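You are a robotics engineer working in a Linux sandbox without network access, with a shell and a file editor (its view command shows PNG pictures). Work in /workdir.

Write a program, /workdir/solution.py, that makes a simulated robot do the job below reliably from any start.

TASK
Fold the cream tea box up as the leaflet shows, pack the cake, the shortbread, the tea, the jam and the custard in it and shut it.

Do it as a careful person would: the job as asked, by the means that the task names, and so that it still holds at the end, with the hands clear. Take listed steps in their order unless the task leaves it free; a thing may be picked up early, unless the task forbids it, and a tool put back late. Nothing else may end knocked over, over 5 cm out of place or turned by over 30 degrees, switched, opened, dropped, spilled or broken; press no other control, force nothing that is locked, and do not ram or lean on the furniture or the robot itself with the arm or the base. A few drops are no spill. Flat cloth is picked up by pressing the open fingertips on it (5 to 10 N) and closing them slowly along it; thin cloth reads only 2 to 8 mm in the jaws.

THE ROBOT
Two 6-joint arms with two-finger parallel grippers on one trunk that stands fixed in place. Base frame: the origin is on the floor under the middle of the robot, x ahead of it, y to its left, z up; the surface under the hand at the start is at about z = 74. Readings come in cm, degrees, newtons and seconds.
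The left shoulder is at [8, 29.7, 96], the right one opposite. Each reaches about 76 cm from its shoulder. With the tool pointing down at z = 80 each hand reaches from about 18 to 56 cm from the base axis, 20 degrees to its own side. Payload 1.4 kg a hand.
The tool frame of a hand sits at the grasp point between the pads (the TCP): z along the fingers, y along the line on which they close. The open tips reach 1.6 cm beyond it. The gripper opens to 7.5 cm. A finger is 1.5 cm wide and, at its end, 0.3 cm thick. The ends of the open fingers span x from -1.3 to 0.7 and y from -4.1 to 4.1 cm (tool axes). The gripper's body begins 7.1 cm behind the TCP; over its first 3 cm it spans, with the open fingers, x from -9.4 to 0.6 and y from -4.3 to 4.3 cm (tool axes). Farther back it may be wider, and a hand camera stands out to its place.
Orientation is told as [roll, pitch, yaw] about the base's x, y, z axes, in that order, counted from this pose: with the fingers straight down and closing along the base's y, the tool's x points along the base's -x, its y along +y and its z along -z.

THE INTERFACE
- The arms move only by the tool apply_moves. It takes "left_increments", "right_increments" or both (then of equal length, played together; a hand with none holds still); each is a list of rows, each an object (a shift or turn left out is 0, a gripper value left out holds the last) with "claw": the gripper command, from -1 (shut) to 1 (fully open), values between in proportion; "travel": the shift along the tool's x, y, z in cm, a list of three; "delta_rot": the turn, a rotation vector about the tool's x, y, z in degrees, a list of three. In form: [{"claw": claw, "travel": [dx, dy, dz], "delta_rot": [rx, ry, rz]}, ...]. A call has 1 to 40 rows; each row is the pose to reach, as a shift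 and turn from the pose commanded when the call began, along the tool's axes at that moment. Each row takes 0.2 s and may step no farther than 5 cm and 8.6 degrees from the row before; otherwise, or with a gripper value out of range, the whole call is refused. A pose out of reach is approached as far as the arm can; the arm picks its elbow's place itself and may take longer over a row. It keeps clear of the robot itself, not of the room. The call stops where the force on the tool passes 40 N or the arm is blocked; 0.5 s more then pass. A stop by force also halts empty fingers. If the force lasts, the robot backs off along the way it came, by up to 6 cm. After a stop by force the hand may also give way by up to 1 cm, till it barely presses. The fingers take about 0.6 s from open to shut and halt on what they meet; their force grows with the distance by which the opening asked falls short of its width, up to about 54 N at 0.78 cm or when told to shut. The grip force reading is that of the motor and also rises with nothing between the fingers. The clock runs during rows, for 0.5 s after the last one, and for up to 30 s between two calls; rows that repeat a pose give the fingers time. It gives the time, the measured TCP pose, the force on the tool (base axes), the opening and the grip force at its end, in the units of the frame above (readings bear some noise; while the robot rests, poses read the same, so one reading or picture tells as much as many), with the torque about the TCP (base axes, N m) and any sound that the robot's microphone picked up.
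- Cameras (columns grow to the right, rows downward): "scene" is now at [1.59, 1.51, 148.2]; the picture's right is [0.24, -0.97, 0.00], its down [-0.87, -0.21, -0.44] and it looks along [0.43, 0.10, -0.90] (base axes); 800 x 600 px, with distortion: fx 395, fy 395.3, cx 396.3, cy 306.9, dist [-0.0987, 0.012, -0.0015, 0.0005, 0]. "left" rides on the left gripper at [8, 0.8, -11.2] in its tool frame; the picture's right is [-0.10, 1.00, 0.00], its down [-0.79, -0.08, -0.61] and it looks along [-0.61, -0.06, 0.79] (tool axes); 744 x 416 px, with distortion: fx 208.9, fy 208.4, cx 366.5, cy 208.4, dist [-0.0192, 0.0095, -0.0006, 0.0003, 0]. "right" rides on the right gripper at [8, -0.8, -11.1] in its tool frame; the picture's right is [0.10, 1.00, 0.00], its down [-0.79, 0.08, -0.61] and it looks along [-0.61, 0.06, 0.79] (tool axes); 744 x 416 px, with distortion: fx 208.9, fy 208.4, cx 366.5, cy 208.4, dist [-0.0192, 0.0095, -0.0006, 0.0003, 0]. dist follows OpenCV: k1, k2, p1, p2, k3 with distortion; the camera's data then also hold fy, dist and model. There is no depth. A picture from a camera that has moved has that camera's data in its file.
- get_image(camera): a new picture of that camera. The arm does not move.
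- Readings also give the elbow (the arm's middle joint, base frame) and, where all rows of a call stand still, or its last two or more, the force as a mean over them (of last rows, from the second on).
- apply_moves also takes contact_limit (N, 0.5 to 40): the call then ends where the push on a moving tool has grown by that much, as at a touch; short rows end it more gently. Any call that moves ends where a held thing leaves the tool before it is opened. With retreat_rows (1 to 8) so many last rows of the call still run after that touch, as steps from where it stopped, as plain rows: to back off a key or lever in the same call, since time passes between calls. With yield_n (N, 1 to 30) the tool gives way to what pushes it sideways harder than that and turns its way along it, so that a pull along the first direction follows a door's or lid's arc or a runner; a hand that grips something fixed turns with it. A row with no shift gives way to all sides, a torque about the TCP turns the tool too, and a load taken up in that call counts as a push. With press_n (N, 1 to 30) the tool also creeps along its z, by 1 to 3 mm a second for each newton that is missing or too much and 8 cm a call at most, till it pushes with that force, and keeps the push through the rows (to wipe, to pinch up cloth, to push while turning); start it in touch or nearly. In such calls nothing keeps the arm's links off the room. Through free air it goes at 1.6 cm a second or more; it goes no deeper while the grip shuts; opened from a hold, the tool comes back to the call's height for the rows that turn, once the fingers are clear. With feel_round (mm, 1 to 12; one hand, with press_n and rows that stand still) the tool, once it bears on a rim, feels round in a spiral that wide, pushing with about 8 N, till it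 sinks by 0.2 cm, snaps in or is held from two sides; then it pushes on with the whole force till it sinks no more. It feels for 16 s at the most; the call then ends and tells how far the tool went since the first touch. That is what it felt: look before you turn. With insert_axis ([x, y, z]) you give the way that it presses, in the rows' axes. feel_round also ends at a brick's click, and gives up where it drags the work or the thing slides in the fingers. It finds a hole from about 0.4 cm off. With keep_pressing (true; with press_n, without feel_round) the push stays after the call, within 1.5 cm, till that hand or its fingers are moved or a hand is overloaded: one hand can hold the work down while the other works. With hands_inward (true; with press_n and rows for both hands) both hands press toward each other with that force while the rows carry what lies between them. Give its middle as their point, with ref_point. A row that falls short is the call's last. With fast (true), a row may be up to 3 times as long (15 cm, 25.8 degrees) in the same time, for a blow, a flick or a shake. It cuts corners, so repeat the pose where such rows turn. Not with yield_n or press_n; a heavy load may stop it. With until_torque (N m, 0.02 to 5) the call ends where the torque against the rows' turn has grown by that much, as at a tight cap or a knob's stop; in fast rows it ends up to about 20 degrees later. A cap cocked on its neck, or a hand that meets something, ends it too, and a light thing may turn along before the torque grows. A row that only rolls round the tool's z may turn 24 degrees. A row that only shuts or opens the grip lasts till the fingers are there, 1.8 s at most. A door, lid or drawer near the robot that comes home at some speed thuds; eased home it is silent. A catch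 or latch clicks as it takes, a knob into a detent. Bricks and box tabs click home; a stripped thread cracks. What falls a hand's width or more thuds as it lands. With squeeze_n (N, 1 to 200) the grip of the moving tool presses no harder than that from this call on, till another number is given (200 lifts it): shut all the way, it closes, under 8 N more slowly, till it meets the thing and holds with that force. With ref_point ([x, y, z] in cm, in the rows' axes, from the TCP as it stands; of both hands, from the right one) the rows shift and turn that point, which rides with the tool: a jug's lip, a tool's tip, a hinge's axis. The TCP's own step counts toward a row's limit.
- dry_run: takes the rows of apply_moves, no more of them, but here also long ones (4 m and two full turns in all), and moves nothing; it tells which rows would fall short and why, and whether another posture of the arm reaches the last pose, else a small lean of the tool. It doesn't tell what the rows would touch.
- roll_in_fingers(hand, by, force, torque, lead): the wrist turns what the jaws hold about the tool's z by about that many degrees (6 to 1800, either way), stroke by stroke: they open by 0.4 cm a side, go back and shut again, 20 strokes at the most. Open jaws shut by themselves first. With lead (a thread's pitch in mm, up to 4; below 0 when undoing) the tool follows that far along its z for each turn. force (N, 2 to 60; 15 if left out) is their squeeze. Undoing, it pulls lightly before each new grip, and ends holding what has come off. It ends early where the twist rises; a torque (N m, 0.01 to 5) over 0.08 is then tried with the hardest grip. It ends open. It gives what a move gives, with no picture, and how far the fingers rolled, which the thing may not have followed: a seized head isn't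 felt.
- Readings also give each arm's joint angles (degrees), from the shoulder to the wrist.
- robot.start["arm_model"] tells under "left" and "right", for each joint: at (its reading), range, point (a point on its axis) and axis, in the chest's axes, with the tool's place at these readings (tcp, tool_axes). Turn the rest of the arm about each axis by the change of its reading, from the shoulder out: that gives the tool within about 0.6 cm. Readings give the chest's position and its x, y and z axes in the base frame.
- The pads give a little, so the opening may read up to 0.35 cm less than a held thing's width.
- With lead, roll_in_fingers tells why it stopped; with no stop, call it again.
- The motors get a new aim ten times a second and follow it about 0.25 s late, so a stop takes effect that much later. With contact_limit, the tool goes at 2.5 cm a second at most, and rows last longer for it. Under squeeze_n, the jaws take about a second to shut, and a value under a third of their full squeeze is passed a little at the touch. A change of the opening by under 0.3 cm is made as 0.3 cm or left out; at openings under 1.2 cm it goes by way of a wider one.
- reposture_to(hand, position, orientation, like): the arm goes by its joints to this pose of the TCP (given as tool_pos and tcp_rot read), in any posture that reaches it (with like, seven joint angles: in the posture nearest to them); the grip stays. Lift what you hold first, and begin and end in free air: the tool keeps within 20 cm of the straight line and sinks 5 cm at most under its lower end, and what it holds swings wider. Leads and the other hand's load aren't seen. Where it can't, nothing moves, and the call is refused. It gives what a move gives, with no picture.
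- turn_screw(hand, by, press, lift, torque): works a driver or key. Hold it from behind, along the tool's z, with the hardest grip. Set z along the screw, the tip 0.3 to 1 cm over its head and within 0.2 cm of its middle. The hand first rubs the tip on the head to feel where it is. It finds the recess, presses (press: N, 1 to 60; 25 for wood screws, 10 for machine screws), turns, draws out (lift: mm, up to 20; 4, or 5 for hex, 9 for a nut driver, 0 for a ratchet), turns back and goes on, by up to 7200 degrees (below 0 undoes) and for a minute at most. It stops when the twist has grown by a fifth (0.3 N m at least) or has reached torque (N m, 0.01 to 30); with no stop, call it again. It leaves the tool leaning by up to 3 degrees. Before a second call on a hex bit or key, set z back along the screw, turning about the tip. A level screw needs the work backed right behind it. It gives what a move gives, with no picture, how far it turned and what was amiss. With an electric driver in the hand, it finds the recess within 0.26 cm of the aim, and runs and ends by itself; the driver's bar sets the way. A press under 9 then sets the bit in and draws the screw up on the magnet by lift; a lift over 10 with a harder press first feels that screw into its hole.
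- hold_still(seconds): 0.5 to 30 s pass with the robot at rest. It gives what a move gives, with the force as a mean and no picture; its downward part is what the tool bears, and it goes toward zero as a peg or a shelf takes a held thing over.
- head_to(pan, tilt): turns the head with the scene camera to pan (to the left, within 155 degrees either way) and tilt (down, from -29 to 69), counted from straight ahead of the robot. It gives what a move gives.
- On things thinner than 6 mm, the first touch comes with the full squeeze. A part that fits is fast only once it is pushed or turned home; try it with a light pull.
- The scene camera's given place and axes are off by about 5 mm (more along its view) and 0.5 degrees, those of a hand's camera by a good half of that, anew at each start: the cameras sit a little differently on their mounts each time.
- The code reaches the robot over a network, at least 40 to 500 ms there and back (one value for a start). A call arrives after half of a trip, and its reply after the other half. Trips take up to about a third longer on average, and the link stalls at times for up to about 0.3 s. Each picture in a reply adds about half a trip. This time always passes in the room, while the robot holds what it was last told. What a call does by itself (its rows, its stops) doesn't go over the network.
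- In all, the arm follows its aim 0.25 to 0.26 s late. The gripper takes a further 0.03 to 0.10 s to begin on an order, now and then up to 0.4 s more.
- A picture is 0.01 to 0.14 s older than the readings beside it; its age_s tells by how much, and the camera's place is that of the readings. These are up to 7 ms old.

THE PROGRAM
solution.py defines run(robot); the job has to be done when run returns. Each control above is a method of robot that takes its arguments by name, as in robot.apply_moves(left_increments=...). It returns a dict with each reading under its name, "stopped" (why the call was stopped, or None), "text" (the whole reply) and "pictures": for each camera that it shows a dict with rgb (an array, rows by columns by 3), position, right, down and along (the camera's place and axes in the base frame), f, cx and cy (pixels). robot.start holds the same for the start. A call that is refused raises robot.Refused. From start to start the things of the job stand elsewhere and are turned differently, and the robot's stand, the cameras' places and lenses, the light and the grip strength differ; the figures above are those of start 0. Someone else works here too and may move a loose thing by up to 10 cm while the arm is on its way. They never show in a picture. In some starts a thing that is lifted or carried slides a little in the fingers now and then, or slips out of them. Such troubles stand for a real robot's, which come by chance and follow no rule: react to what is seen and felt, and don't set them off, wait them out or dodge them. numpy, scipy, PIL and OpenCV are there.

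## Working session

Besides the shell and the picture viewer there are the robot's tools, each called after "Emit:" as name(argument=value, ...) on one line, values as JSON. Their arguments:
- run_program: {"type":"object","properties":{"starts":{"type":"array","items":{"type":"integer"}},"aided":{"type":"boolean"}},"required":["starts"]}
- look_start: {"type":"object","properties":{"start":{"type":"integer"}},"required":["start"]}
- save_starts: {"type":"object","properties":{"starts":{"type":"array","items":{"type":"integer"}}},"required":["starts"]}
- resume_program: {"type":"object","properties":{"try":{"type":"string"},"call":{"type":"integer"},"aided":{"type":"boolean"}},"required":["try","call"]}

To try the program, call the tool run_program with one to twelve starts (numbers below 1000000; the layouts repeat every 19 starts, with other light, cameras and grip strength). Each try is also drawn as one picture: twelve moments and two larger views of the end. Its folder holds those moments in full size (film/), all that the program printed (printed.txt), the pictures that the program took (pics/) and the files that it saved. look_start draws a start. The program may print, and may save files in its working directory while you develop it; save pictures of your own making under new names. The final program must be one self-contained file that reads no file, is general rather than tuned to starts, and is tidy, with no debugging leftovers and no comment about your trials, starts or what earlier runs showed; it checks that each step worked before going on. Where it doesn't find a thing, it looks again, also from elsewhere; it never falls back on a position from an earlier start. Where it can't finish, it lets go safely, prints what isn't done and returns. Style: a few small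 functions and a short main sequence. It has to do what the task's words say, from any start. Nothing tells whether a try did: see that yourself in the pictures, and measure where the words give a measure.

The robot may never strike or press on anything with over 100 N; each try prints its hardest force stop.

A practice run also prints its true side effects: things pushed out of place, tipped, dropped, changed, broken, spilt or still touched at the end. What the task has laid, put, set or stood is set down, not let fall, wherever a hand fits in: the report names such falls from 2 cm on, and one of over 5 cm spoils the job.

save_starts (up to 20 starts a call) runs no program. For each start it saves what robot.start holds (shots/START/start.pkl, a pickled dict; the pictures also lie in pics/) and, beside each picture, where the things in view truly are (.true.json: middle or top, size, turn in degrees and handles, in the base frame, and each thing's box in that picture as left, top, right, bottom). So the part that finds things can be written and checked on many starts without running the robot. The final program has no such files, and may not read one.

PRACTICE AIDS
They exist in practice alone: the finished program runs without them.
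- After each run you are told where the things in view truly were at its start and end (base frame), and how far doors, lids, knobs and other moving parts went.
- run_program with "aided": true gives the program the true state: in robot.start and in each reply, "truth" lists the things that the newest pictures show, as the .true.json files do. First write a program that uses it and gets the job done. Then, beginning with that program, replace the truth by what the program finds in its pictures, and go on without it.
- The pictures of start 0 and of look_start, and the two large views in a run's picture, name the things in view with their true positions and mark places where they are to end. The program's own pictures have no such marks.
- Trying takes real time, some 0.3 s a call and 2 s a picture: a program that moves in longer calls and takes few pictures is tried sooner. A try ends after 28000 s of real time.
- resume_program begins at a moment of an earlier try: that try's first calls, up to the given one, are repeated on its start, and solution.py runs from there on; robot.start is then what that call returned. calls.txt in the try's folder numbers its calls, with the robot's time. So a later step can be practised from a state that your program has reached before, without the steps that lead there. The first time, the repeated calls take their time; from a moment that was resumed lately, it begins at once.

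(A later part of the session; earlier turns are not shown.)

```bash
cd /workdir && cat src/c_move.py
```

```text
# ---------------------------------------------------------------- motion

class Way(NamedTuple):
    """A waypoint: the tool's point `on` is to be at `point`, and to push with `force` there."""
    point: np.ndarray
    axes: np.ndarray
    opening: float = 0
    on: np.ndarray = TIP
    force: np.ndarray = np.zeros(3)

    def tcp(self):
        return self.point - self.axes @ self.on

    def shifted(self, shift):
        return self._replace(point=self.point + shift)

    def pressing(self, newtons):
        return self._replace(force=-newtons * Z_AXIS)


class Hand:
    """Turns waypoints into rows, allowing for the joints' errors, friction and softness."""
    STIFFNESS = np.array([8000, 8000, 8000, 1800, 1600, 1600])
    FRICTION = np.radians([0.28, 1.05, 0.75, 0.7, 0.65, 0.62])

    def __init__(self, belief, side):
        self.belief, self.side, self.chain = belief, side, belief.chains[side]
        self.opening, self.sag, self.trim = OPEN, np.zeros(6), np.zeros(6)
        self.restart()

    def restart(self):
        """Plans on from the measured pose."""
        self.lose_track()
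        self.aim = self.command = self.belief.joints[self.side]
        self.drag, self.torque = np.zeros(6), np.zeros(6)
        self.commit()

    def commit(self):
        """Notes that all that was planned has been played."""
        self.played = self.aim, self.command, self.drag, self.torque, self.opening

    def out_of_reach(self, way):
        """Drops what was planned and not played, and returns the exception that says why."""
        self.aim, self.command, self.drag, self.torque, self.opening = self.played
        return Stopped(f'the {self.side} hand cannot reach {way.point.round()}')

    def lose_track(self):
        """The robot counts the next rows from about the measured pose."""
        self.sent, self.lost = (self.reading('tool_pos'), tool_axes(self.reading('tcp_rot')), self.opening), True

    def bridge(self, row):
        """Rows from the pose last sent to another row."""
        (pos, rot, _), (end, axes, opening) = self.sent, row
        swing = rotvec_of(rot.T @ axes)
        count = int(max(np.linalg.norm(end - pos) / 2, np.linalg.norm(swing) / 0.1)) + 1
        return [(pos + k * (end - pos), rot @ turn(swing * k), opening) for k in np.arange(1, count + 1) / count]

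    def reading(self, name):
        return np.array(self.belief.readings[f'{self.side}_{name}'])

    def where(self, on=TIP):
        tcp, tool = self.belief.arm(self.side)[:2]
        return tcp + tool @ on

    def outward(self, point):
        return unit((point - self.chain.points[0]) * [1, 1, 0])

    def aimed(self):
        """The waypoint at which the hand is meant to be now."""
        tcp, tool = self.chain.forward(self.aim + self.belief.joint_error(self.side))[:2]
        return Way(tcp + tool @ TIP, tool, self.opening)

    def solve(self, way, near=None):
        """The joint readings for a waypoint, or None where it is out of reach."""
        error = self.belief.joint_error(self.side)
        seed = self.chain.guess(way.tcp(), way.axes) if near is None else near + error
        q, miss = self.chain.inverse(way.tcp(), way.axes, seed, error)
        return q - error if miss < 0.3 else None

    def leaned(self, way):
        """A waypoint with the fingers leaning away from the shoulder by as much as the arm's reach demands."""
        out = self.outward(way.point)
        for lean in np.arange(0, 56, 2):
            leaning = way._replace(axes=spin(np.cross(DOWN, out), lean) @ way.axes)
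            if self.solve(leaning.shifted(1.5 * out)) is not None:
                return leaning
        raise self.out_of_reach(way)

    def step(self, q, torque, opening, pace):
        """Rows that take the arm to the joint readings q, loaded with a torque."""
        self.drag = np.clip(self.drag + (q - self.aim) / 0.003, -1, 1)
        command = q + self.sag + self.trim + self.drag * self.FRICTION + torque / self.STIFFNESS
        command = np.clip(command, self.chain.low, self.chain.high)
        for count in itertools.count(1):
            shares = np.linspace(0, 1, count + 1)
            poses = [self.chain.forward(self.command + k * (command - self.command))[:2] for k in shares]
            if all(np.linalg.norm(b[0] - a[0]) < pace and np.trace(a[1].T @ b[1]) > 1 + 2 * np.cos(0.14)
                   for a, b in zip(poses, poses[1:])):
                break
        rows = [(*pose, self.opening + k * (opening - self.opening)) for pose, k in zip(poses[1:], shares[1:])]
        self.aim, self.command, self.torque, self.opening = q, command, torque, opening
        return rows

    def rows(self, ways, pace=2.5):
        """Rows along straight lines through waypoints, each of about `pace` cm at the most."""
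        rows = []
        for way in map(self.leaned, ways):
            now, torque = self.aimed(), self.torque
            start, swing = now.tcp() + now.axes @ way.on, rotvec_of(now.axes.T @ way.axes)
            count = int(max(np.linalg.norm(way.point - start) / pace, np.linalg.norm(swing) / 0.1,
                            abs(way.opening - now.opening) / 1.5)) + 1
            for k in np.arange(1, count + 1) / count:
                between = way._replace(point=start + k * (way.point - start), axes=now.axes @ turn(swing * k))
                q = self.solve(between, self.aim)
                if q is None:
                    raise self.out_of_reach(way)
                joints, axes = self.chain.forward(q + self.belief.joint_error(self.side))[2:]
                load = (np.cross(between.point - joints, way.force) * axes).sum(1)
                rows += self.step(q, torque + k * (load - torque), now.opening + k * (way.opening - now.opening), 4.5)
        return rows

    def raised(self, way, height):
        """A waypoint lifted to a height over the table, and drawn in as far as the reach demands."""
        high = way.pressing(0).shifted(Z_AXIS * max(0, TABLE + height - way.point[2]))
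        for pull in range(20):
            if self.solve(high.shifted((1.5 - pull) * self.outward(way.point))) is not None:
                return high.shifted(-pull * self.outward(way.point))
        raise self.out_of_reach(way)

    def travel(self, way, height):
        """Rows that rise to a height, swing across and come down to a waypoint."""
        self.trim, way = np.zeros(6), self.leaned(way)
        rows = self.rows([self.raised(self.aimed(), height)], 3.5)
        return rows + self.step(self.solve(self.raised(way, height)), np.zeros(6), way.opening, 4.5) + self.rows([way])

    def correct(self):
        """Lets the next rows take out what the hand is off its aim."""
        joints = self.belief.joints[self.side]
        error = self.aim - joints
        self.trim = np.clip(self.trim + error * np.where(error * self.drag > 0, 0.9, 0.4), -0.03, 0.03)
        self.aim = joints

    def increments(self, rows):
        pos, rot, _ = self.sent
        return [{'claw': float(np.clip(2 * opening / OPEN - 1, -1, 1)), 'travel': (rot.T @ (p - pos)).tolist(),
                 'delta_rot': np.degrees(rotvec_of(rot.T @ r)).tolist()} for p, r, opening in rows]


class Rig:
    """The robot with both hands and all that is known of the scene."""

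    def __init__(self, robot):
        self.robot, self.belief = robot, Belief(robot.start)
        self.left, self.right = self.hands = Hand(self.belief, 'left'), Hand(self.belief, 'right')
        self.clicks, self.treats = 0, {}

    def note(self, reply):
        self.belief.note(reply)
        self.clicks += sum(heard.count('click') for heard in re.findall('heard: .*', reply['text']))
        return reply

    def play(self, plans, **options):
        """Plays each hand's rows together, and goes on where the robot stops because something left a pinch."""
        while any(plans.values()):
            length = min(40, max(map(len, plans.values())))
            part = {hand: (rows + (rows or [hand.sent])[-1:] * length)[:length] for hand, rows in plans.items()}
            reply = self.note(self.robot.apply_moves(
                **{hand.side + '_increments': hand.increments(rows) for hand, rows in part.items()}, **options))
            slip = re.search(r'row (\d+).*left the tool', reply['text'])
            if 'out of reach' in reply['text'] or reply['stopped'] and not slip:
                for hand in self.hands:
                    hand.restart()
                raise Stopped(reply['stopped'] or 'out of reach')
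            done = int(slip[1]) if slip else length
            for hand, rows in part.items():
                hand.sent, plans[hand] = rows[done - 1], plans[hand][done:]
            for hand in self.hands if slip else ():
                row = hand.sent
                hand.lose_track()
                plans[hand] = hand.bridge(row) + plans.get(hand, [])
        for hand in plans:
            hand.commit()

    def move(self, hand, ways, pace=2.5, rest=0, **options):
        rows = hand.rows(ways, pace)
        self.play({hand: rows + rows[-1:] * rest}, **options)

    def resync(self, hand):
        """Gives a hand in free air a pose outright, so that its rows count from a pose that is known."""
        position, orientation = hand.reading('tool_pos') + 0.5 * Z_AXIS, hand.reading('tcp_rot')
        self.note(self.robot.reposture_to(hand=hand.side, position=position.tolist(), orientation=orientation.tolist()))
        hand.restart()
        hand.sent, hand.lost = (position, tool_axes(orientation), hand.opening), False
        hand.command = hand.chain.inverse(*hand.sent[:2], hand.command, 0)[0]
        hand.commit()

    def rise(self, hand, height):
        self.move(hand, [hand.aimed(), hand.raised(hand.aimed(), height)])

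    def go(self, hand, way, height=9):
        """Travels through free air, and learns there how far the joints sag."""
        if hand.lost:
            self.rise(hand, height)
            self.resync(hand)
        self.play({hand: hand.travel(way, height)})
        hand.sag += 0.25 * np.clip(hand.aim - self.belief.joints[hand.side], -0.02, 0.02)

    def settle(self, hand, way, within=0.25):
        """Brings the hand to a waypoint nearby, correcting until it is there."""
        for _ in range(4):
            if np.linalg.norm(way.point - hand.where(way.on)) < within:
                break
            hand.correct()
            self.move(hand, [way], 1)

    def reach(self, hand, way, height=9):
        self.go(hand, way, height)
        self.settle(hand, way)

    def trace(self, hand, ways, each=2, pace=1.5, **options):
        """Follows waypoints closely, correcting after every few."""
        for first in range(0, len(ways), each):
            hand.correct()
            self.move(hand, ways[first:first + each], pace, **options)

    def wait(self, seconds):
        for left in np.arange(seconds, 0.4, -30):
            self.note(self.robot.hold_still(seconds=float(min(left, 30))))

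    def picture(self, name):
        return self.belief.view(name, self.robot.get_image(camera=name)['pictures'][name])

    def spot(self, x, y, z=0):
        """A point given in the box's frame."""
        origin, axes = self.belief.box()
        return origin + axes @ [x, y, z]
```

```bash
cd /workdir && cat src/d_prep.py
```

```text
# ---------------------------------------------------------------- looking and getting ready

PARK = {'left': Way(np.array([25, 45, 98]), frame(DOWN, -X_AXIS)),
        'right': Way(np.array([22, -48, 98]), frame(DOWN, -X_AXIS))}
FINGERS_GIVE = 0.45
FOLDING_PLACE, PACKING_PLACE = np.array([37, -11]), np.array([37, -1])


def park(rig, *hands):
    for hand in hands:
        rig.go(hand, PARK[hand.side]._replace(opening=hand.opening), 18)


def leaning(hand, point, camera=None, opening=0):
    """A waypoint with the fingers as nearly upright as the arm's reach allows, and the camera toward a given side."""
    return hand.leaned(Way(point, frame(DOWN, -hand.outward(point) if camera is None else camera), opening))


def let_go(rig):
    """Opens any pinch and lifts both hands off the work."""
    for hand in rig.hands:
        try:
            hand.opening = float(hand.reading('opening'))
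            way = hand.aimed()._replace(opening=min(hand.opening + 1.5, OPEN))
            rig.move(hand, [way, hand.raised(way, 12)], 1.5, squeeze_n=200)
        except Stopped as why:
            print(f'The {hand.side} hand was held up on its way out: {why}')


def persist(rig, task, act, check, tries=5):
    """Acts until a check finds the task done."""
    for _ in range(tries):
        try:
            act()
        except Stopped as why:
            print(f'Stopped while trying to {task}: {why}')
            let_go(rig)
        if check():
            return
    raise GiveUp(f'could not {task}')


def find_box(rig, names=(), guesses=()):
    """Seeks the box all over the table with the head camera, turning the head if need be."""
    belief = rig.belief
    park(rig, *rig.hands)
    for pan, tilt in ((3, 62), (-15, 62), (3, 50), (20, 62)):
        rig.note(rig.robot.head_to(pan=pan, tilt=tilt))
        camera = rig.picture('scene')
        pose, match = find_blank(camera, belief.x[Belief.ANGLES])
        if match > 0.3:
            belief.relocate(pose)
            if belief.bears_out([camera], names, guesses):
                return
    raise GiveUp('could not find the box')


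def look(rig, hand, names=(), guesses=()):
    """Measures the box anew with the head's and a hand's camera. The named creases may have moved far."""
    belief = rig.belief
    belief.loosen(Belief.POSE, [0.5, 0.5, 0.025])
    belief.loosen(Belief.ANGLES, np.where(np.abs(belief.x[Belief.ANGLES]) > 0.1, 0.05, 0.01))
    if not belief.bears_out([rig.picture('scene'), rig.picture(hand.side)], names, guesses):
        find_box(rig, names, guesses)


def calibrate(rig, hand, views):
    """Learns an arm's errors from pictures of the flat blank. A view is an offset from the box and a heading."""
    for *offset, heading in views:
        point = rig.spot(0, 0) + offset
        rig.go(hand, leaning(hand, point, spin(Z_AXIS, heading) @ -hand.outward(point), OPEN), offset[2])
        camera = rig.picture(hand.side)
        rig.belief.fit([camera])
        rig.belief.fit_fingertips(camera)


def press(rig, hand, way, newtons, height=9):
    """Sets the fingertips on the card and leaves them pressing."""
    rig.reach(hand, way.shifted(1.2 * Z_AXIS), height)
    rig.move(hand, [way] + [way.pressing(newtons * k) for k in (0.25, 0.5, 0.75, 1)], 1, 2)


def hold(rig, hand, x, y, roll, newtons=20):
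    """Pins the card to the table, unless the hand is doing that there already."""
    point, axes = rig.spot(x, y, CARD), rig.belief.box()[1]
    if not hand.torque.any() or np.linalg.norm((hand.where() - point)[:2]) > 1:
        other, side = (rig.right, -1) if hand is rig.left else (rig.left, 1)
        if side * (other.where() - point)[1] < 20:
            rig.go(other, leaning(other, rig.spot(-2, y + 24 * side, 12), -X_AXIS, other.opening), 12)
        way = leaning(hand, point, -axes[:, 0])
        press(rig, hand, way._replace(axes=spin(axes[:, 0], roll) @ way.axes), newtons)


def feel(rig, hand, x, y):
    """Learns how high the fingertips truly are by touching the flat blank."""
    press(rig, hand, leaning(hand, rig.spot(x, y, CARD)), 10, 5)
    rig.belief.fit_touch(hand.side, TABLE + CARD - 0.12)
    rig.rise(hand, 5)


def drag(rig, hand, points):
    """Presses both open fingertips on the card and takes it along points. Returns where the first point has got to."""
    grip = leaning(hand, points[0], -rig.belief.box()[1][:, 1], OPEN)
    press(rig, hand, grip, 16)
    offset, ahead, reached = points[0] - hand.where(), np.zeros(3), points[0]
    for point in list(points[1:]) + [points[-1]] * 3:
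        step = (point - reached) * [1, 1, 0]
        if np.linalg.norm(step) > 0.4:
            way = grip._replace(point=point + ahead, force=16 * DOWN + 10 * unit(step))
            rig.move(hand, [hand.aimed()._replace(force=way.force), way], 1.2)
            reached = hand.where() + offset - FINGERS_GIVE * unit(step)
            ahead = ahead + (point - reached) * [1, 1, 0]
    rig.move(hand, [hand.aimed()._replace(point=hand.where()).pressing(10)])
    rig.rise(hand, 9)
    rig.belief.loosen(Belief.POSE, [0.7, 0.7, 0.04])
    return reached


def shift_box(rig, step):
    park(rig, rig.left)
    start = rig.spot(0, -1, CARD)
    rig.belief.x[:2] += (drag(rig, rig.right, [start, start + step]) - start)[:2]


def turn_box(rig, pivot, radians):
    """Pins the card with the left hand, and drags it round that point with the right one."""
    centre, start = rig.spot(*pivot, CARD), rig.spot(0, pivot[1] - 21, CARD)
    hold(rig, rig.left, *pivot, -20, 14)
    shares = np.linspace(0, 1, 2 + int(abs(radians) / 0.25))
    end = drag(rig, rig.right, [centre + turn(Z_AXIS * radians * k) @ (start - centre) for k in shares])
    turned = np.angle(complex(*(end - centre)[:2]) / complex(*(start - centre)[:2]))
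    rig.belief.x[Belief.POSE] = *(centre + turn(Z_AXIS * turned) @ (rig.spot(0, 0) - centre))[:2], rig.belief.x[2] + turned


def slide_box(rig, goal, pivot):
    """Squares the box up to the robot and brings it to a place. It may be turned about a point on its card."""
    def shortfall():
        askew = abs(rig.belief.x[2]) > 0.055
        point = pivot if askew else (0, 0)
        return askew, np.r_[goal + point - rig.spot(*point)[:2], 0]

    def act():
        askew, step = shortfall()
        if askew and np.linalg.norm(step) < 3:
            turn_box(rig, pivot, -rig.belief.x[2])
        else:
            shift_box(rig, step)

    def there():
        askew, step = shortfall()
        return not askew and np.abs(step * [1, 0.7, 0]).max() < 1

    if not there():
        persist(rig, 'slide the box into place', act, lambda: look(rig, rig.right) or there(), 9)


# ---------------------------------------------------------------- moving treats

GRASP_HEIGHT = 0.5
CLEAR_OF_BOX, UPRIGHT_REACH = 18.5, 46
HAND_POINTS = np.vstack([part + k * (np.roll(part, shift, 0) - part)
                         for part in hand_shape(OPEN) for shift in (1, 2, 4) for k in (0, 0.33, 0.67)])


def seek(rig, treat, camera=None):
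    """Finds a treat with the head camera, else with the left hand's from above several places."""
    hand = rig.left
    if camera is None:
        park(rig, hand)
    pose = find_treat(camera or rig.picture('scene'), treat)
    for place in ((30, 28), (44, 28), (44, 12), (30, 12), (36, -2)):
        if pose is None:
            rig.go(hand, leaning(hand, np.r_[place, TABLE + 18], None, OPEN), 18)
            pose = find_treat(rig.picture(hand.side), treat)
    if pose is None:
        raise GiveUp(f'could not find the {treat.name}')
    rig.treats[treat] = pose


def room_for(rig, way, treat):
    """How far the open hand at a waypoint stays from the table and from the other treats."""
    points = HAND_POINTS @ way.axes.T + way.tcp() - TABLE * Z_AXIS
    room = [points[HAND_POINTS[:, 2] < 0, 2].min() - 0.5]
    for other, pose in rig.treats.items():
        if other != treat:
            local = (points - [*pose[:2], 0]) @ turn(Z_AXIS * pose[2])
            room.append(np.linalg.norm(np.maximum(np.abs(local) - np.multiply(other.size, [0.5, 0.5, 1]), 0), axis=1).min())
    return min(room)


def nudge(rig, hand, treat):
    """Pushes a far treat's end, so that it turns lengthwise to the arm."""
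    pose = rig.treats[treat]
    middle = np.r_[pose[:2], TABLE + 0.9]
    out = hand.outward(middle)
    along, across = (axis * np.sign(axis @ out) for axis in turn(Z_AXIS * pose[2]).T[:2])
    end = middle + along * (treat.size[0] / 2 - 1.2) - across * treat.size[1] / 2
    way = leaning(hand, end + 2.5 * across, np.cross(Z_AXIS, out))
    rig.reach(hand, way.shifted(3 * Z_AXIS - 4.5 * across))
    rig.trace(hand, [way.shifted(-k * across) for k in (4.5, 3, 1.5, 0, 2)], 1)


def grasp(rig, hand, treat):
    """The most upright and least crowded waypoint at which the open fingers straddle a treat."""
    pose, choices = rig.treats[treat], []
    point = np.r_[pose[:2], TABLE + GRASP_HEIGHT]
    out = hand.outward(point)
    for heading in range(0, 360, 15 if treat.is_round() else 180):
        along, across = (turn(Z_AXIS * pose[2]) @ spin(Z_AXIS, heading)).T[:2]
        if along @ out > -0.35:
            for pitch, roll in itertools.product(np.radians(range(0, 52, 3)), np.radians(range(0, 21, 3))):
                fingers = DOWN + np.tan(pitch) * along + np.tan(roll) * across * np.sign(across @ out)
                way = Way(point + 0.8 * (pitch + 2 * roll) * Z_AXIS, frame(fingers, -along), OPEN)
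                crowding = max(0, 1.5 - room_for(rig, way, treat))
                choices.append((pitch + 2.5 * roll + crowding - 0.1 * along @ out, way))
    for _, way in sorted(choices, key=lambda choice: choice[0]):
        if hand.solve(way.shifted(1.5 * out)) is not None:
            return way
    nudge(rig, hand, treat)
    raise Stopped(f'the {treat.name} had to be turned first')


def holds(hand, treat):
    return abs(hand.reading('opening') - treat.size[1]) < 0.7


def pick(rig, hand, treat):
    """Looks at a treat from just above and closes on it. Returns the waypoint that it hangs from."""
    for _ in range(4):
        expected = rig.treats[treat]
        rig.reach(hand, grasp(rig, hand, treat).shifted(3.8 * Z_AXIS), 8)
        seen = find_treat(rig.picture(hand.side), treat)
        if seen is None:
            seek(rig, treat)
            continue
        rig.treats[treat] = seen
        if np.linalg.norm((seen - expected)[:2]) < 2.5:
            way = grasp(rig, hand, treat)
            rig.reach(hand, way.shifted(3.5 * Z_AXIS), 0)
            rig.trace(hand, [way.shifted(k * Z_AXIS) for k in (1.5, 0)], 1)
            hand.opening = 0
            rig.move(hand, [way._replace(opening=0)], rest=8, squeeze_n=3.5)
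            along = unit(way.axes[:, 0] * [1, 1, 0])
            offset = along * (along @ (way.point - hand.where())) - (hand.where()[2] - TABLE) * Z_AXIS
            return way._replace(opening=0, on=TIP + way.axes.T @ offset)
    raise Stopped(f'the {treat.name} is not where it was seen')


def put(rig, hand, treat, way, height):
    """Carries a treat over at a height and sets it down. False if it got away before that."""
    for step in (lambda: rig.rise(hand, height), lambda: rig.reach(hand, way.shifted((height - 1) * Z_AXIS), height),
                 lambda: rig.trace(hand, [way.shifted(k * Z_AXIS) for k in (2.5, 0.8, -0.1)], 1)):
        step()
        if not holds(hand, treat):
            return False
    hand.opening = float(hand.reading('opening'))
    way = way._replace(opening=hand.opening + 0.9)
    rig.move(hand, [way], rest=3)
    rig.move(hand, [way.shifted(3 * Z_AXIS), hand.raised(way, height)], 1.5, squeeze_n=200)
    return True


def table_room(camera):
    """For each cell of a 1 cm grid, how far it lies inside the table's edge."""
    wood = table_map(camera, likeness(camera, *WOOD_COLOUR), 1, 0) > 0.5
    wood = cv2.morphologyEx(wood.astype(np.uint8), cv2.MORPH_OPEN, np.ones((3, 3)))
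    table = max(cv2.findContours(wood, cv2.RETR_EXTERNAL, cv2.CHAIN_APPROX_SIMPLE)[0], key=cv2.contourArea)
    return cv2.distanceTransform(cv2.fillConvexPoly(0 * wood, cv2.convexHull(table), 1), cv2.DIST_L2, 5)


def is_handy(rig, places, margin=0):
    """Whether treats at these places are clear of the work on the box, and in reach of the upright left hand."""
    reach = np.linalg.norm(places - rig.left.chain.points[0, :2], axis=-1)
    return (places[..., 1] > CLEAR_OF_BOX + margin) & (reach < UPRIGHT_REACH - margin)


def set_aside(rig, treat, room):
    """Moves a treat to a handy place on the table, well apart from the others. A leaning hand needs a far one."""
    hand = rig.left
    way = pick(rig, hand, treat)
    places = table_grid(1, 0)
    places = places[(room > 4.5) & (places[..., 0] > 27) & is_handy(rig, places[..., :2], 1.5)]
    others = np.array([pose[:2] for other, pose in rig.treats.items() if other != treat])
    apart = np.linalg.norm(places[:, None, :2] - others, axis=2).min(1)
    merit = 20 * np.minimum(apart, 9) + places[:, 0] * np.sign(way.axes[2, 2] + 0.95) - np.abs(places[:, 1] - 30)
    for place in places[np.argsort(-merit)]:
        swing = frame(DOWN, -hand.outward(place)) @ frame(DOWN, way.axes[:, 0]).T
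        goal = way._replace(point=place, axes=swing @ way.axes)
        if all(hand.solve(goal.shifted(k * Z_AXIS)) is not None for k in (0, 5)):
            return put(rig, hand, treat, goal, 4.5)
    put(rig, hand, treat, way._replace(point=np.r_[rig.treats[treat][:2], TABLE]), 4.5)


def clear_the_way(rig):
    """Finds the treats, and sets aside those that are in the way of the work or too far off to be packed."""
    park(rig, rig.left)
    camera = rig.picture('scene')
    for treat in TREATS:
        seek(rig, treat, camera)
    room, shoulder = table_room(camera), rig.left.chain.points[0, :2]
    for treat in sorted(TREATS, key=lambda treat: np.linalg.norm(rig.treats[treat][:2] - shoulder)):
        if not is_handy(rig, rig.treats[treat][:2]):
            persist(rig, f'set the {treat.name} aside', lambda: set_aside(rig, treat, room),
                    lambda: seek(rig, treat) or is_handy(rig, rig.treats[treat][:2]))


def get_ready(rig):
    """Finds the blank, learns the arms' errors, makes room and slides the blank to where both hands reach it."""
    find_box(rig)
    calibrate(rig, rig.right, [(0, -6, 12, 0), (0, -10, 6, 60), (0, -12, 6, -60), (0, 0, 5, 0)])
    park(rig, rig.right)
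    calibrate(rig, rig.left, [(0, 18, 12, 0), (-2, 16, 6, 60), (0, 14, 6, -50)])
    clear_the_way(rig)
    slide_box(rig, FOLDING_PLACE, (-2.5, 11))
    calibrate(rig, rig.right, [(6, -4, 4, 0), (-3, 4, 4, 70), (2, -14, 5, 70), (-3, -22, 5, -70)])
    for x, y in ((0, -20), (0, -3)):
        feel(rig, rig.right, x, y)
    park(rig, rig.right)
    calibrate(rig, rig.left, [(5, 12, 5, -70), (-4, 8, 5, 70), (-4, 4, 4, 0)])
    feel(rig, rig.left, 0, 11)
    look(rig, rig.left)
```

```bash
cd /workdir && cat src/e_fold.py src/f_pack.py src/g_main.py
```

```text
# ---------------------------------------------------------------- folding

def inspect(rig, hand, y, names, guesses):
    """Draws a hand back to where it hides nothing, and measures creases. Returns the sum of their angles."""
    rig.go(hand, leaning(hand, rig.spot(1, y, 12), -X_AXIS, hand.opening), 10)
    look(rig, hand, names, guesses)
    return sum(map(rig.belief.angle, names))


class Crease:
    """A level crease of a panel, with waypoints in the plane across it: out from the crease, and up."""

    def __init__(self, rig, name, along=0):
        _, point, out, outline = BLANK.PANELS[name]
        axes, lengthwise = rig.belief.box()[1], np.abs([out[1], out[0], 0])
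        self.length = ((np.array(outline) - point) @ out).max() - 0.3 * (name == 'inner')
        self.origin = rig.spot(*point, CARD / 2) + along * axes @ lengthwise
        self.out, self.camera = axes @ [*out, 0], -axes @ lengthwise
        self.outer = np.sign(frame(DOWN, self.camera)[:, 1] @ self.out)

    def way(self, place, gap, finger, roll=0, force=(0, 0)):
        """Puts a fingertip (1 the outer, -1 the inner) at a place, with the hand rolled inward by so many radians."""
        axes = frame(self.out * np.sin(roll) + DOWN * np.cos(roll), self.camera)
        return Way(self.origin + place[0] * self.out + place[1] * Z_AXIS, axes, gap,
                   np.array([0, self.outer * finger * gap / 2, 1.6]), force[0] * self.out + force[1] * Z_AXIS)

    def span(self, inner, outer, force=(0, 0)):
        """Puts both fingertips at their places."""
        gap = np.subtract(outer, inner)
        return self.way(inner, np.hypot(*gap), -1, np.arctan2(gap[1], gap[0]), force)


def polar(radius, degrees):
    return radius * np.array([np.cos(np.radians(degrees)), np.sin(np.radians(degrees))])


def pry(rig, hand, crease, start, end=54):
    """Bends a flat panel up: one finger presses behind the crease, the other catches the edge, and the hand rolls."""
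    edge = polar(crease.length, start)
    back, bite = min(2.2, 6.85 - edge[0]), min(0.9, edge[1] + 0.2)

    def stance(degrees, opening=0):
        span = polar(crease.length, degrees) + [back - 0.2, 0]
        gap, roll = np.sqrt(span @ span - bite ** 2), np.arctan2(span[1], span[0]) - np.arcsin(bite / np.hypot(*span))
        return crease.way((0.2 - back, CARD / 2), max(gap, opening), -1, roll, (0, -20))._replace(opening=opening)

    astride, pinch = crease.way((OPEN / 4 - back, CARD / 2), OPEN, -0.5, -0.03), stance(start)
    press(rig, hand, astride, 20, 7)
    rig.move(hand, [pinch._replace(opening=2 * abs(pinch.on[1]) - 0.35)], 1, 2, squeeze_n=200)
    hand.opening = 0
    rig.move(hand, [stance(degrees) for degrees in np.linspace(start + 2, end, 10)], 1.5, squeeze_n=12)
    hand.opening = float(hand.reading('opening'))
    rig.move(hand, [stance(end, OPEN), astride.pressing(20)], 1.5, squeeze_n=200)
    rig.rise(hand, 8)


def crease_over(rig, hand, crease, start, end, seconds):
    """Pushes a raised panel over with the outer finger, first by its edge, then by its face, and holds it there."""
    edge, radius = polar(crease.length, start), crease.length - 1.4
    low = np.clip(edge[1] - 1.8, 0.2, radius)

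    def face(degrees, off=0.2, push=4):
        return crease.way(polar(radius, degrees) + polar(off, degrees - 90), 3, 1, force=polar(push, degrees + 90))

    rig.reach(hand, crease.way(edge + [1.2, 1], OPEN, 1), 7)
    rig.trace(hand, [crease.way((edge[0] + 1.2, low), OPEN, 1)])
    ways = [crease.way((edge[0], low), OPEN, 1, force=(push, 0)) for push in (0, -4)]
    for degrees in np.arange(start + 8, 75, 8):
        out, up = polar(crease.length, degrees)
        ways.append(crease.way((out, min(low + up - edge[1], radius)), 5, 1, force=(-4, 2)))
    rig.move(hand, ways, 0.7)
    rig.trace(hand, [face(degrees, push=3) for degrees in (90, 100, min(end, 110))], 1)
    rig.trace(hand, [face(degrees) for degrees in np.linspace(122, end, 6) if end > 122])
    rig.wait(seconds)
    rig.move(hand, [face(degrees, 0.4, 0) for degrees in np.linspace(end, 92, 5)]
             + [crease.way((1.5, up), 3, 1) for up in (radius + 1, 8)])


def fold_panel(rig, name, along, holder, end, seconds, need):
    """Creases a flat panel with the right hand till it stays up at an angle, while the left one holds the card."""
    def act():
        hold(rig, rig.left, *holder)
        crease, angle = Crease(rig, name, along), max(rig.belief.angle(name), 0)
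        if angle < 11:
            pry(rig, rig.right, crease, angle)
        else:
            crease_over(rig, rig.right, crease, max(angle, 15), end, seconds)

    aside = -15 if 'side' in name else -34
    persist(rig, f'fold the {name}', act, lambda: inspect(rig, rig.right, aside, [name], range(0, 115, 4)) > need, 8)


def swing_ear(rig, hand, s, t, end):
    """Swings an ear in with the outer finger, then pinches it against its side. s and t are the signs of its X and Y."""
    box = rig.belief.box()[1]
    axes = frame(DOWN * np.cos(0.58) - t * box[:, 1] * np.sin(0.58), t * box[:, 1])
    outer = np.sign(axes[:, 1] @ box[:, 0]) * s

    def way(inward, ahead, gap, finger, z=1.6, force=(0, 0)):
        """Puts a finger's leading edge so far inward of the ear's crease, and ahead of it along the unfolded ear."""
        return Way(rig.spot(s * (9.65 - inward), t * (7.82 + ahead), z), axes, gap,
                   np.array([-0.6, outer * finger * gap / 2, 1.6]), box @ [-s * force[0], t * force[1], 0])

    def arc(degrees, radius, finger):
        ahead, inward = polar(radius, degrees) + polar(1, degrees - 90) * [0.5, 0.15]
        gap = 4 if finger > 0 else inward + np.interp(degrees, (120, 135), (3.3, 0.25))
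        return way(inward, ahead, gap, finger, force=polar(1, -degrees))

    rig.reach(hand, way(-2.6, 4.7, 5, 1, 6.5), 8)
    rig.trace(hand, [way(-2.6, 4.7, 5, 1)])
    rig.trace(hand, [arc(degrees, 4.7, 1) for degrees in (0, 15, 30, 45, 60, 75, 90, 100, 110)], 3)
    rig.move(hand, [arc(75, 4.7, 1), arc(50, 4.9, 1), way(3, 6, 4, 1), way(1.8, 6, 5.1, -1)])
    for group in ((40, 70, 90), (105, 120), (135, (135 + end) / 2, end)):
        rig.trace(hand, [arc(degrees, np.interp(degrees, (70, 135), (2.8, 4.2)), -1) for degrees in group], 3)
    rig.wait(2)
    rig.move(hand, [arc(degrees, 4.2, -1).pressing(0) for degrees in (145, 130, 110, 90, 65)] + [way(3.8, 3.5, 7, -1, 8)])


def fold_ears(rig, hand, helper, holder, end):
    """Folds in the two ears at the front or the back end."""
    t = 1 if end == 'front' else -1
    for s, side in ((1, 'left'), (-1, 'right')):
        name = f'{side} {end} ear'

        def act():
            hold(rig, helper, *holder)
            swing_ear(rig, hand, s, t, 155)

        persist(rig, f'fold the {name}', act, lambda: inspect(rig, hand, 16 * t, [name], range(-15, 115, 5)) > 65)


def scoop_front(rig, hand):
    """Scoops the front up with the outer finger and bends it over the ears."""
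    crease = Crease(rig, 'front')
    rig.reach(hand, crease.way((12.3, 2), OPEN, 1, -0.7), 8)
    rig.trace(hand, [crease.way(place, OPEN, 1, -0.7) for place in ((12.3, 0.25), (11.9, -0.4))], 1)
    rig.move(hand, [crease.way((9.2, -0.4), OPEN, 1, -0.7)], 1)
    rig.move(hand, [crease.way(polar(9, degrees), OPEN - degrees / 29, 1, degrees / 290 - 0.7)
                    for degrees in (10, 20, 30, 45, 60, 75, 85)], 1.5)
    arc = [crease.way(polar(4.1, degrees) + [0.8, 5.4], 4.5, 1, -0.4) for degrees in (115, 135, 155, 175)]
    rig.trace(hand, arc)
    rig.wait(3)
    rig.move(hand, arc[::-1] + [crease.way(place, 4.5, 1, -0.4) for place in ((4, 9), (6, 12))])


def roll_front(rig, hand):
    """Rolls the inner wall over the ears with the inner finger, while the outer one comes to back the front wall."""
    crease, belief = Crease(rig, 'front'), rig.belief

    def way(front, curl, off=0.2, push=0):
        place = (polar(5.31, front) + polar(0.67, front + min(0.7 * curl, 85))
                 + polar(4.1, front + curl) + polar(off, front + curl - 90))
        gap = min(6, np.interp(curl, (110, 145), (1.4, 0.4)) - place[0]) if curl > 100 else 6
        return crease.way(place, gap, -1, force=(0, -push))

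    start = np.array([belief.angle('front'), belief.angle('top') + belief.angle('inner')])
    upright = np.array([max(start[0], 76), max(start[1] + 8, 42)])
    rig.reach(hand, way(*start, 2.5).shifted(Z_AXIS), 12)
    rig.trace(hand, [way(*angles) for angles in np.linspace(start, upright, 3)], 1)
    rig.trace(hand, [way(np.interp(curl, (60, 130), (78, 87)), curl, push=3)
                     for curl in np.arange(155, upright[1] + 5, -14)[::-1]], 1, squeeze_n=10)


def lock_tabs(rig, hand):
    """Pinches the walls together, so that the tabs are over their slots, and wipes the inner wall down."""
    crease, hand.opening = Crease(rig, 'front'), 0
    for height, squeeze in ((1.5, 8), (1.3, 16), (1.3, 30), (0.8, 30)):
        if hand.reading('opening') > 0.95:
            rig.move(hand, [crease.way((-0.35, height), 0, 0)], 1, 6, squeeze_n=squeeze)
    for newtons in (12, 20, 28):
        rig.move(hand, [crease.way((-0.35, 0.3), 0, 0, force=(0, -newtons))], 1, 3, squeeze_n=15)
    hand.opening = float(hand.reading('opening'))
    rig.move(hand, [crease.way(place, gap, 1) for place, gap in (((0.4, 1), 1.5), ((0.9, 1.5), 7), ((0.9, 8), 7))], 1.5,
             squeeze_n=200)


def seat_tabs(rig, hand):
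    """Presses the front wall's top down, so that the tabs go right home."""
    way = leaning(hand, rig.spot(0, 7.6, 5.6), rig.belief.box()[1][:, 1], 1.5)
    rig.reach(hand, way.shifted(1.2 * Z_AXIS))
    for newtons in (3, 12, 20, 26):
        rig.move(hand, [way.pressing(newtons)], 1, 3)
    rig.rise(hand, 10)


FRONT = ['front', 'top', 'inner']
FRONT_SHAPES = [(0, top, 0) for top in range(0, 30, 5)] + [(90, 90, 90)] + [
    (front, 0.6 * curl, 0.4 * curl) for front in range(20, 91, 10) for curl in range(20, 150, 15)]


def fold_front(rig, holder):
    """Raises the front wall and rolls it over the ears till its tabs click."""
    belief, hand, clicks = rig.belief, rig.left, rig.clicks

    def act():
        hold(rig, rig.right, *holder)
        slope = sum(map(belief.angle, FRONT))
        if slope < 55:
            return scoop_front(rig, hand)
        if slope < 255:
            roll_front(rig, hand)
            lock_tabs(rig, hand)
        if slope > 255 or rig.clicks > clicks:
            seat_tabs(rig, hand)

    persist(rig, 'lock the front wall', act,
            lambda: inspect(rig, hand, 16, FRONT, FRONT_SHAPES) > 255 and rig.clicks > clicks, 9)
    for name in FRONT + ['left side', 'right side', 'left front ear', 'right front ear']:
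        belief.expect(name, 90, 0.5)


def lift_front_edge(rig, holder):
    """Pries the front's free edge off the table, so that a finger will get under it."""
    def act():
        hold(rig, rig.right, *holder)
        pry(rig, rig.left, Crease(rig, 'inner', -2.3), max(rig.belief.angle('top'), 0), 62)

    persist(rig, 'lift the front edge', act, lambda: inspect(rig, rig.left, 22, ['top'], range(0, 40, 3)) > 6.5)


def fold_tray(rig):
    """The leaflet's steps 2 to 5: sides up, ears in, front wall up and rolled over."""
    at_front, at_back = (-2.5, 11, -20), (-2.5, -6.8, 30)
    for name in ('left side', 'right side'):
        fold_panel(rig, name, -4.5, at_front, 160, 30, 72)
    fold_ears(rig, rig.right, rig.left, at_front, 'back')
    clear_the_way(rig)
    lift_front_edge(rig, at_back)
    fold_ears(rig, rig.left, rig.right, at_back, 'front')
    fold_front(rig, at_back)


def lid_point(back, lid, reach, off=0):
    """In the back crease's plane: the point so far along the lid, and so far off its outer face."""
    return polar(5.31, back) + polar(reach, back + lid) + polar(off + CARD / 2, back + lid - 90)


def lift_lid(rig, hand):
    """Takes the flap and creases the back wall with it, so that the lid stays clear of the table."""
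    hold(rig, rig.left, -2.5, 0, -20)
    crease = Crease(rig, 'back')

    def way(back, gap, depth=2.6):
        slope = min(back - 36, 35)
        return crease.way(lid_point(back, 0, 15.3, -CARD / 2) + polar(depth, slope + 90), gap, 0, np.radians(slope))

    start = max(rig.belief.angle('back'), 0)
    rig.reach(hand, way(start, 4, 6), 8)
    rig.trace(hand, [way(start, 4)])
    rig.move(hand, [way(start, 0)], rest=4, squeeze_n=8)
    rig.move(hand, [way(back, 0) for back in np.linspace(start, 64, 9)])
    rig.move(hand, [way(back, 0) for back in (55, 45, 35, 25, 18)] + [way(18, 3), way(18, 3, 7)], squeeze_n=200)


def crease_lid(rig):
    """Creases the flap, the wings and the back wall while the lid can still be pressed on the table."""
    clear_the_way(rig)
    slide_box(rig, PACKING_PLACE, (-2.5, 1))
    fold_panel(rig, 'flap', -2, (-2.5, -4.5, -25), 110, 0, 40)
    for name in ('left wing', 'right wing'):
        fold_panel(rig, name, -24.3, (-2.1, -9.3, -22, 28), 172, 15, 87)
    persist(rig, 'raise the back wall', lambda: lift_lid(rig, rig.right),
            lambda: inspect(rig, rig.right, -36, ['back'], range(0, 40, 2)) > 11)


# ---------------------------------------------------------------- packing and shutting

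def pack_treat(rig, treat):
    hand = rig.left
    way = pick(rig, hand, treat)
    swing = frame(DOWN, -rig.belief.box()[1][:, 0]) @ frame(DOWN, way.axes[:, 0]).T
    if put(rig, hand, treat, way._replace(point=rig.spot(*treat.berth, CARD), axes=swing @ way.axes), 7.5):
        del rig.treats[treat]


def pack(rig):
    slide_box(rig, PACKING_PLACE, (-2.5, 1))
    park(rig, rig.right)
    clear_the_way(rig)
    look(rig, rig.left)
    for treat in TREATS:
        persist(rig, f'pack the {treat.name}', lambda: pack_treat(rig, treat),
                lambda: treat not in rig.treats or seek(rig, treat))
    look(rig, rig.left)


def swing_lid(rig, hand, helper):
    """Scoops the lid up and over till its wings catch behind the ears. The other hand keeps the box from sliding."""
    front, back = Crease(rig, 'front'), Crease(rig, 'back')

    def way(wall, lid, off=0.3):
        roll = np.interp(wall + lid, (40, 100, 160), (-0.9, -0.7, -0.65))
        return back.way(lid_point(wall, lid, np.interp(wall + lid, (40, 100), (12, 7.5)), off), 0, 0, roll)

    rig.go(helper, front.way((2.5, 3.5), 0, 0, -0.7), 9)
    rig.settle(helper, front.way((0.6, 3.5), 0, 0, -0.7))
    rig.go(hand, back.way((23.5, 1.2), 0, 0, -0.9), 16)
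    rig.move(hand, [back.way((18.5, 1.2), 0, 0, -0.9), way(15, 0, 3), way(30, 3, 2.5), way(45, 5, 1.2),
                    way(60, 8), way(75, 11), way(88, 15)])
    rig.trace(hand, [way(89, 30), way(89, 45)])
    rig.trace(hand, [way(89, 56), way(89, 64), way(89, 68, 0.1)], 1)


def tuck_flap(rig, hand, helper):
    """Cups the lid's corner, bends the flap in behind the front wall and presses the lid home."""
    front, back = Crease(rig, 'front'), Crease(rig, 'back')

    def cup(lid, flap, off=0, newtons=0):
        corner = lid_point(89, lid, 15.3, -CARD / 2) * [-1, 1] - [16.3, 0]
        top = corner + polar(-2, 91 - lid) + polar(CARD / 2 + off, 181 - lid)
        face = corner + polar(2.7, 91 - lid - flap) + polar(CARD / 2 + off, 181 - lid - flap)
        return front.span(top, face, (-newtons, 0))

    rig.move(hand, [front.way((5, 4), 0, 0, -0.7), front.way((6, 12), 2, 0, -0.5), cup(64, 55, 2)])
    rig.settle(hand, cup(68, 55, 1.5))
    rig.trace(hand, [cup(69, 55)], 1, 1)
    rig.move(helper, [helper.aimed().shifted(1.5 * Z_AXIS), back.way((2.5, 7), 0, 0, -0.5), back.way((1.5, 4), 0, 0, -0.5)])
    rig.settle(helper, back.way((1.5, 4), 0, 0, -0.5))
    rig.trace(helper, [back.way((-0.3, 4.2), 0, 0, -0.5, (-2, 0))], 1, 1)
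    rig.trace(hand, [cup(*angles, newtons=2) for angles in
                     ((68, 75), (68, 95), (68, 108), (68, 118), (75, 116), (81, 112))], 1, 1)
    rig.trace(hand, [front.span(top, face, (0, -2)) for top, face in
                     (((-3.8, 7.0), (-1.4, 5.5)), ((-3.9, 6.2), (-0.7, 5.5)), ((-3.9, 5.7), (1.0, 5.5)),
                      ((-3.5, 5.3), (1.4, 4.6)))], 1, 1)
    rig.rise(hand, 12)
    rig.move(helper, [back.way((3, 8), 0, 0, -0.5)])


LID = ['back', 'lid']
LID_SHAPES = [(back, lid) for back in range(20, 91, 10) for lid in range(0, 91, 10)]


def shut(rig):
    """The leaflet's steps 6 to 8: back wall up, wings and flap in, lid shut."""
    def act():
        swing_lid(rig, rig.right, rig.left)
        tuck_flap(rig, rig.left, rig.right)

    def check():
        park(rig, rig.right)
        look(rig, rig.left, LID, LID_SHAPES)
        return rig.belief.angle('back') + rig.belief.angle('lid') > 174

    persist(rig, 'shut the lid', act, check, 4)


# ---------------------------------------------------------------- the job

def run(robot):
    rig = Rig(robot)
    steps = [get_ready, fold_tray, crease_lid, pack, shut]
    try:
        while steps:
            steps[0](rig)
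            steps.pop(0)
        park(rig, *rig.hands)
        print('The box is folded, packed and shut.')
    except (GiveUp, Stopped, robot.Refused) as why:
        let_go(rig)
        print(f'Gave up: {why}. Not done:', ', '.join(step.__name__.replace('_', ' ') for step in steps))
```

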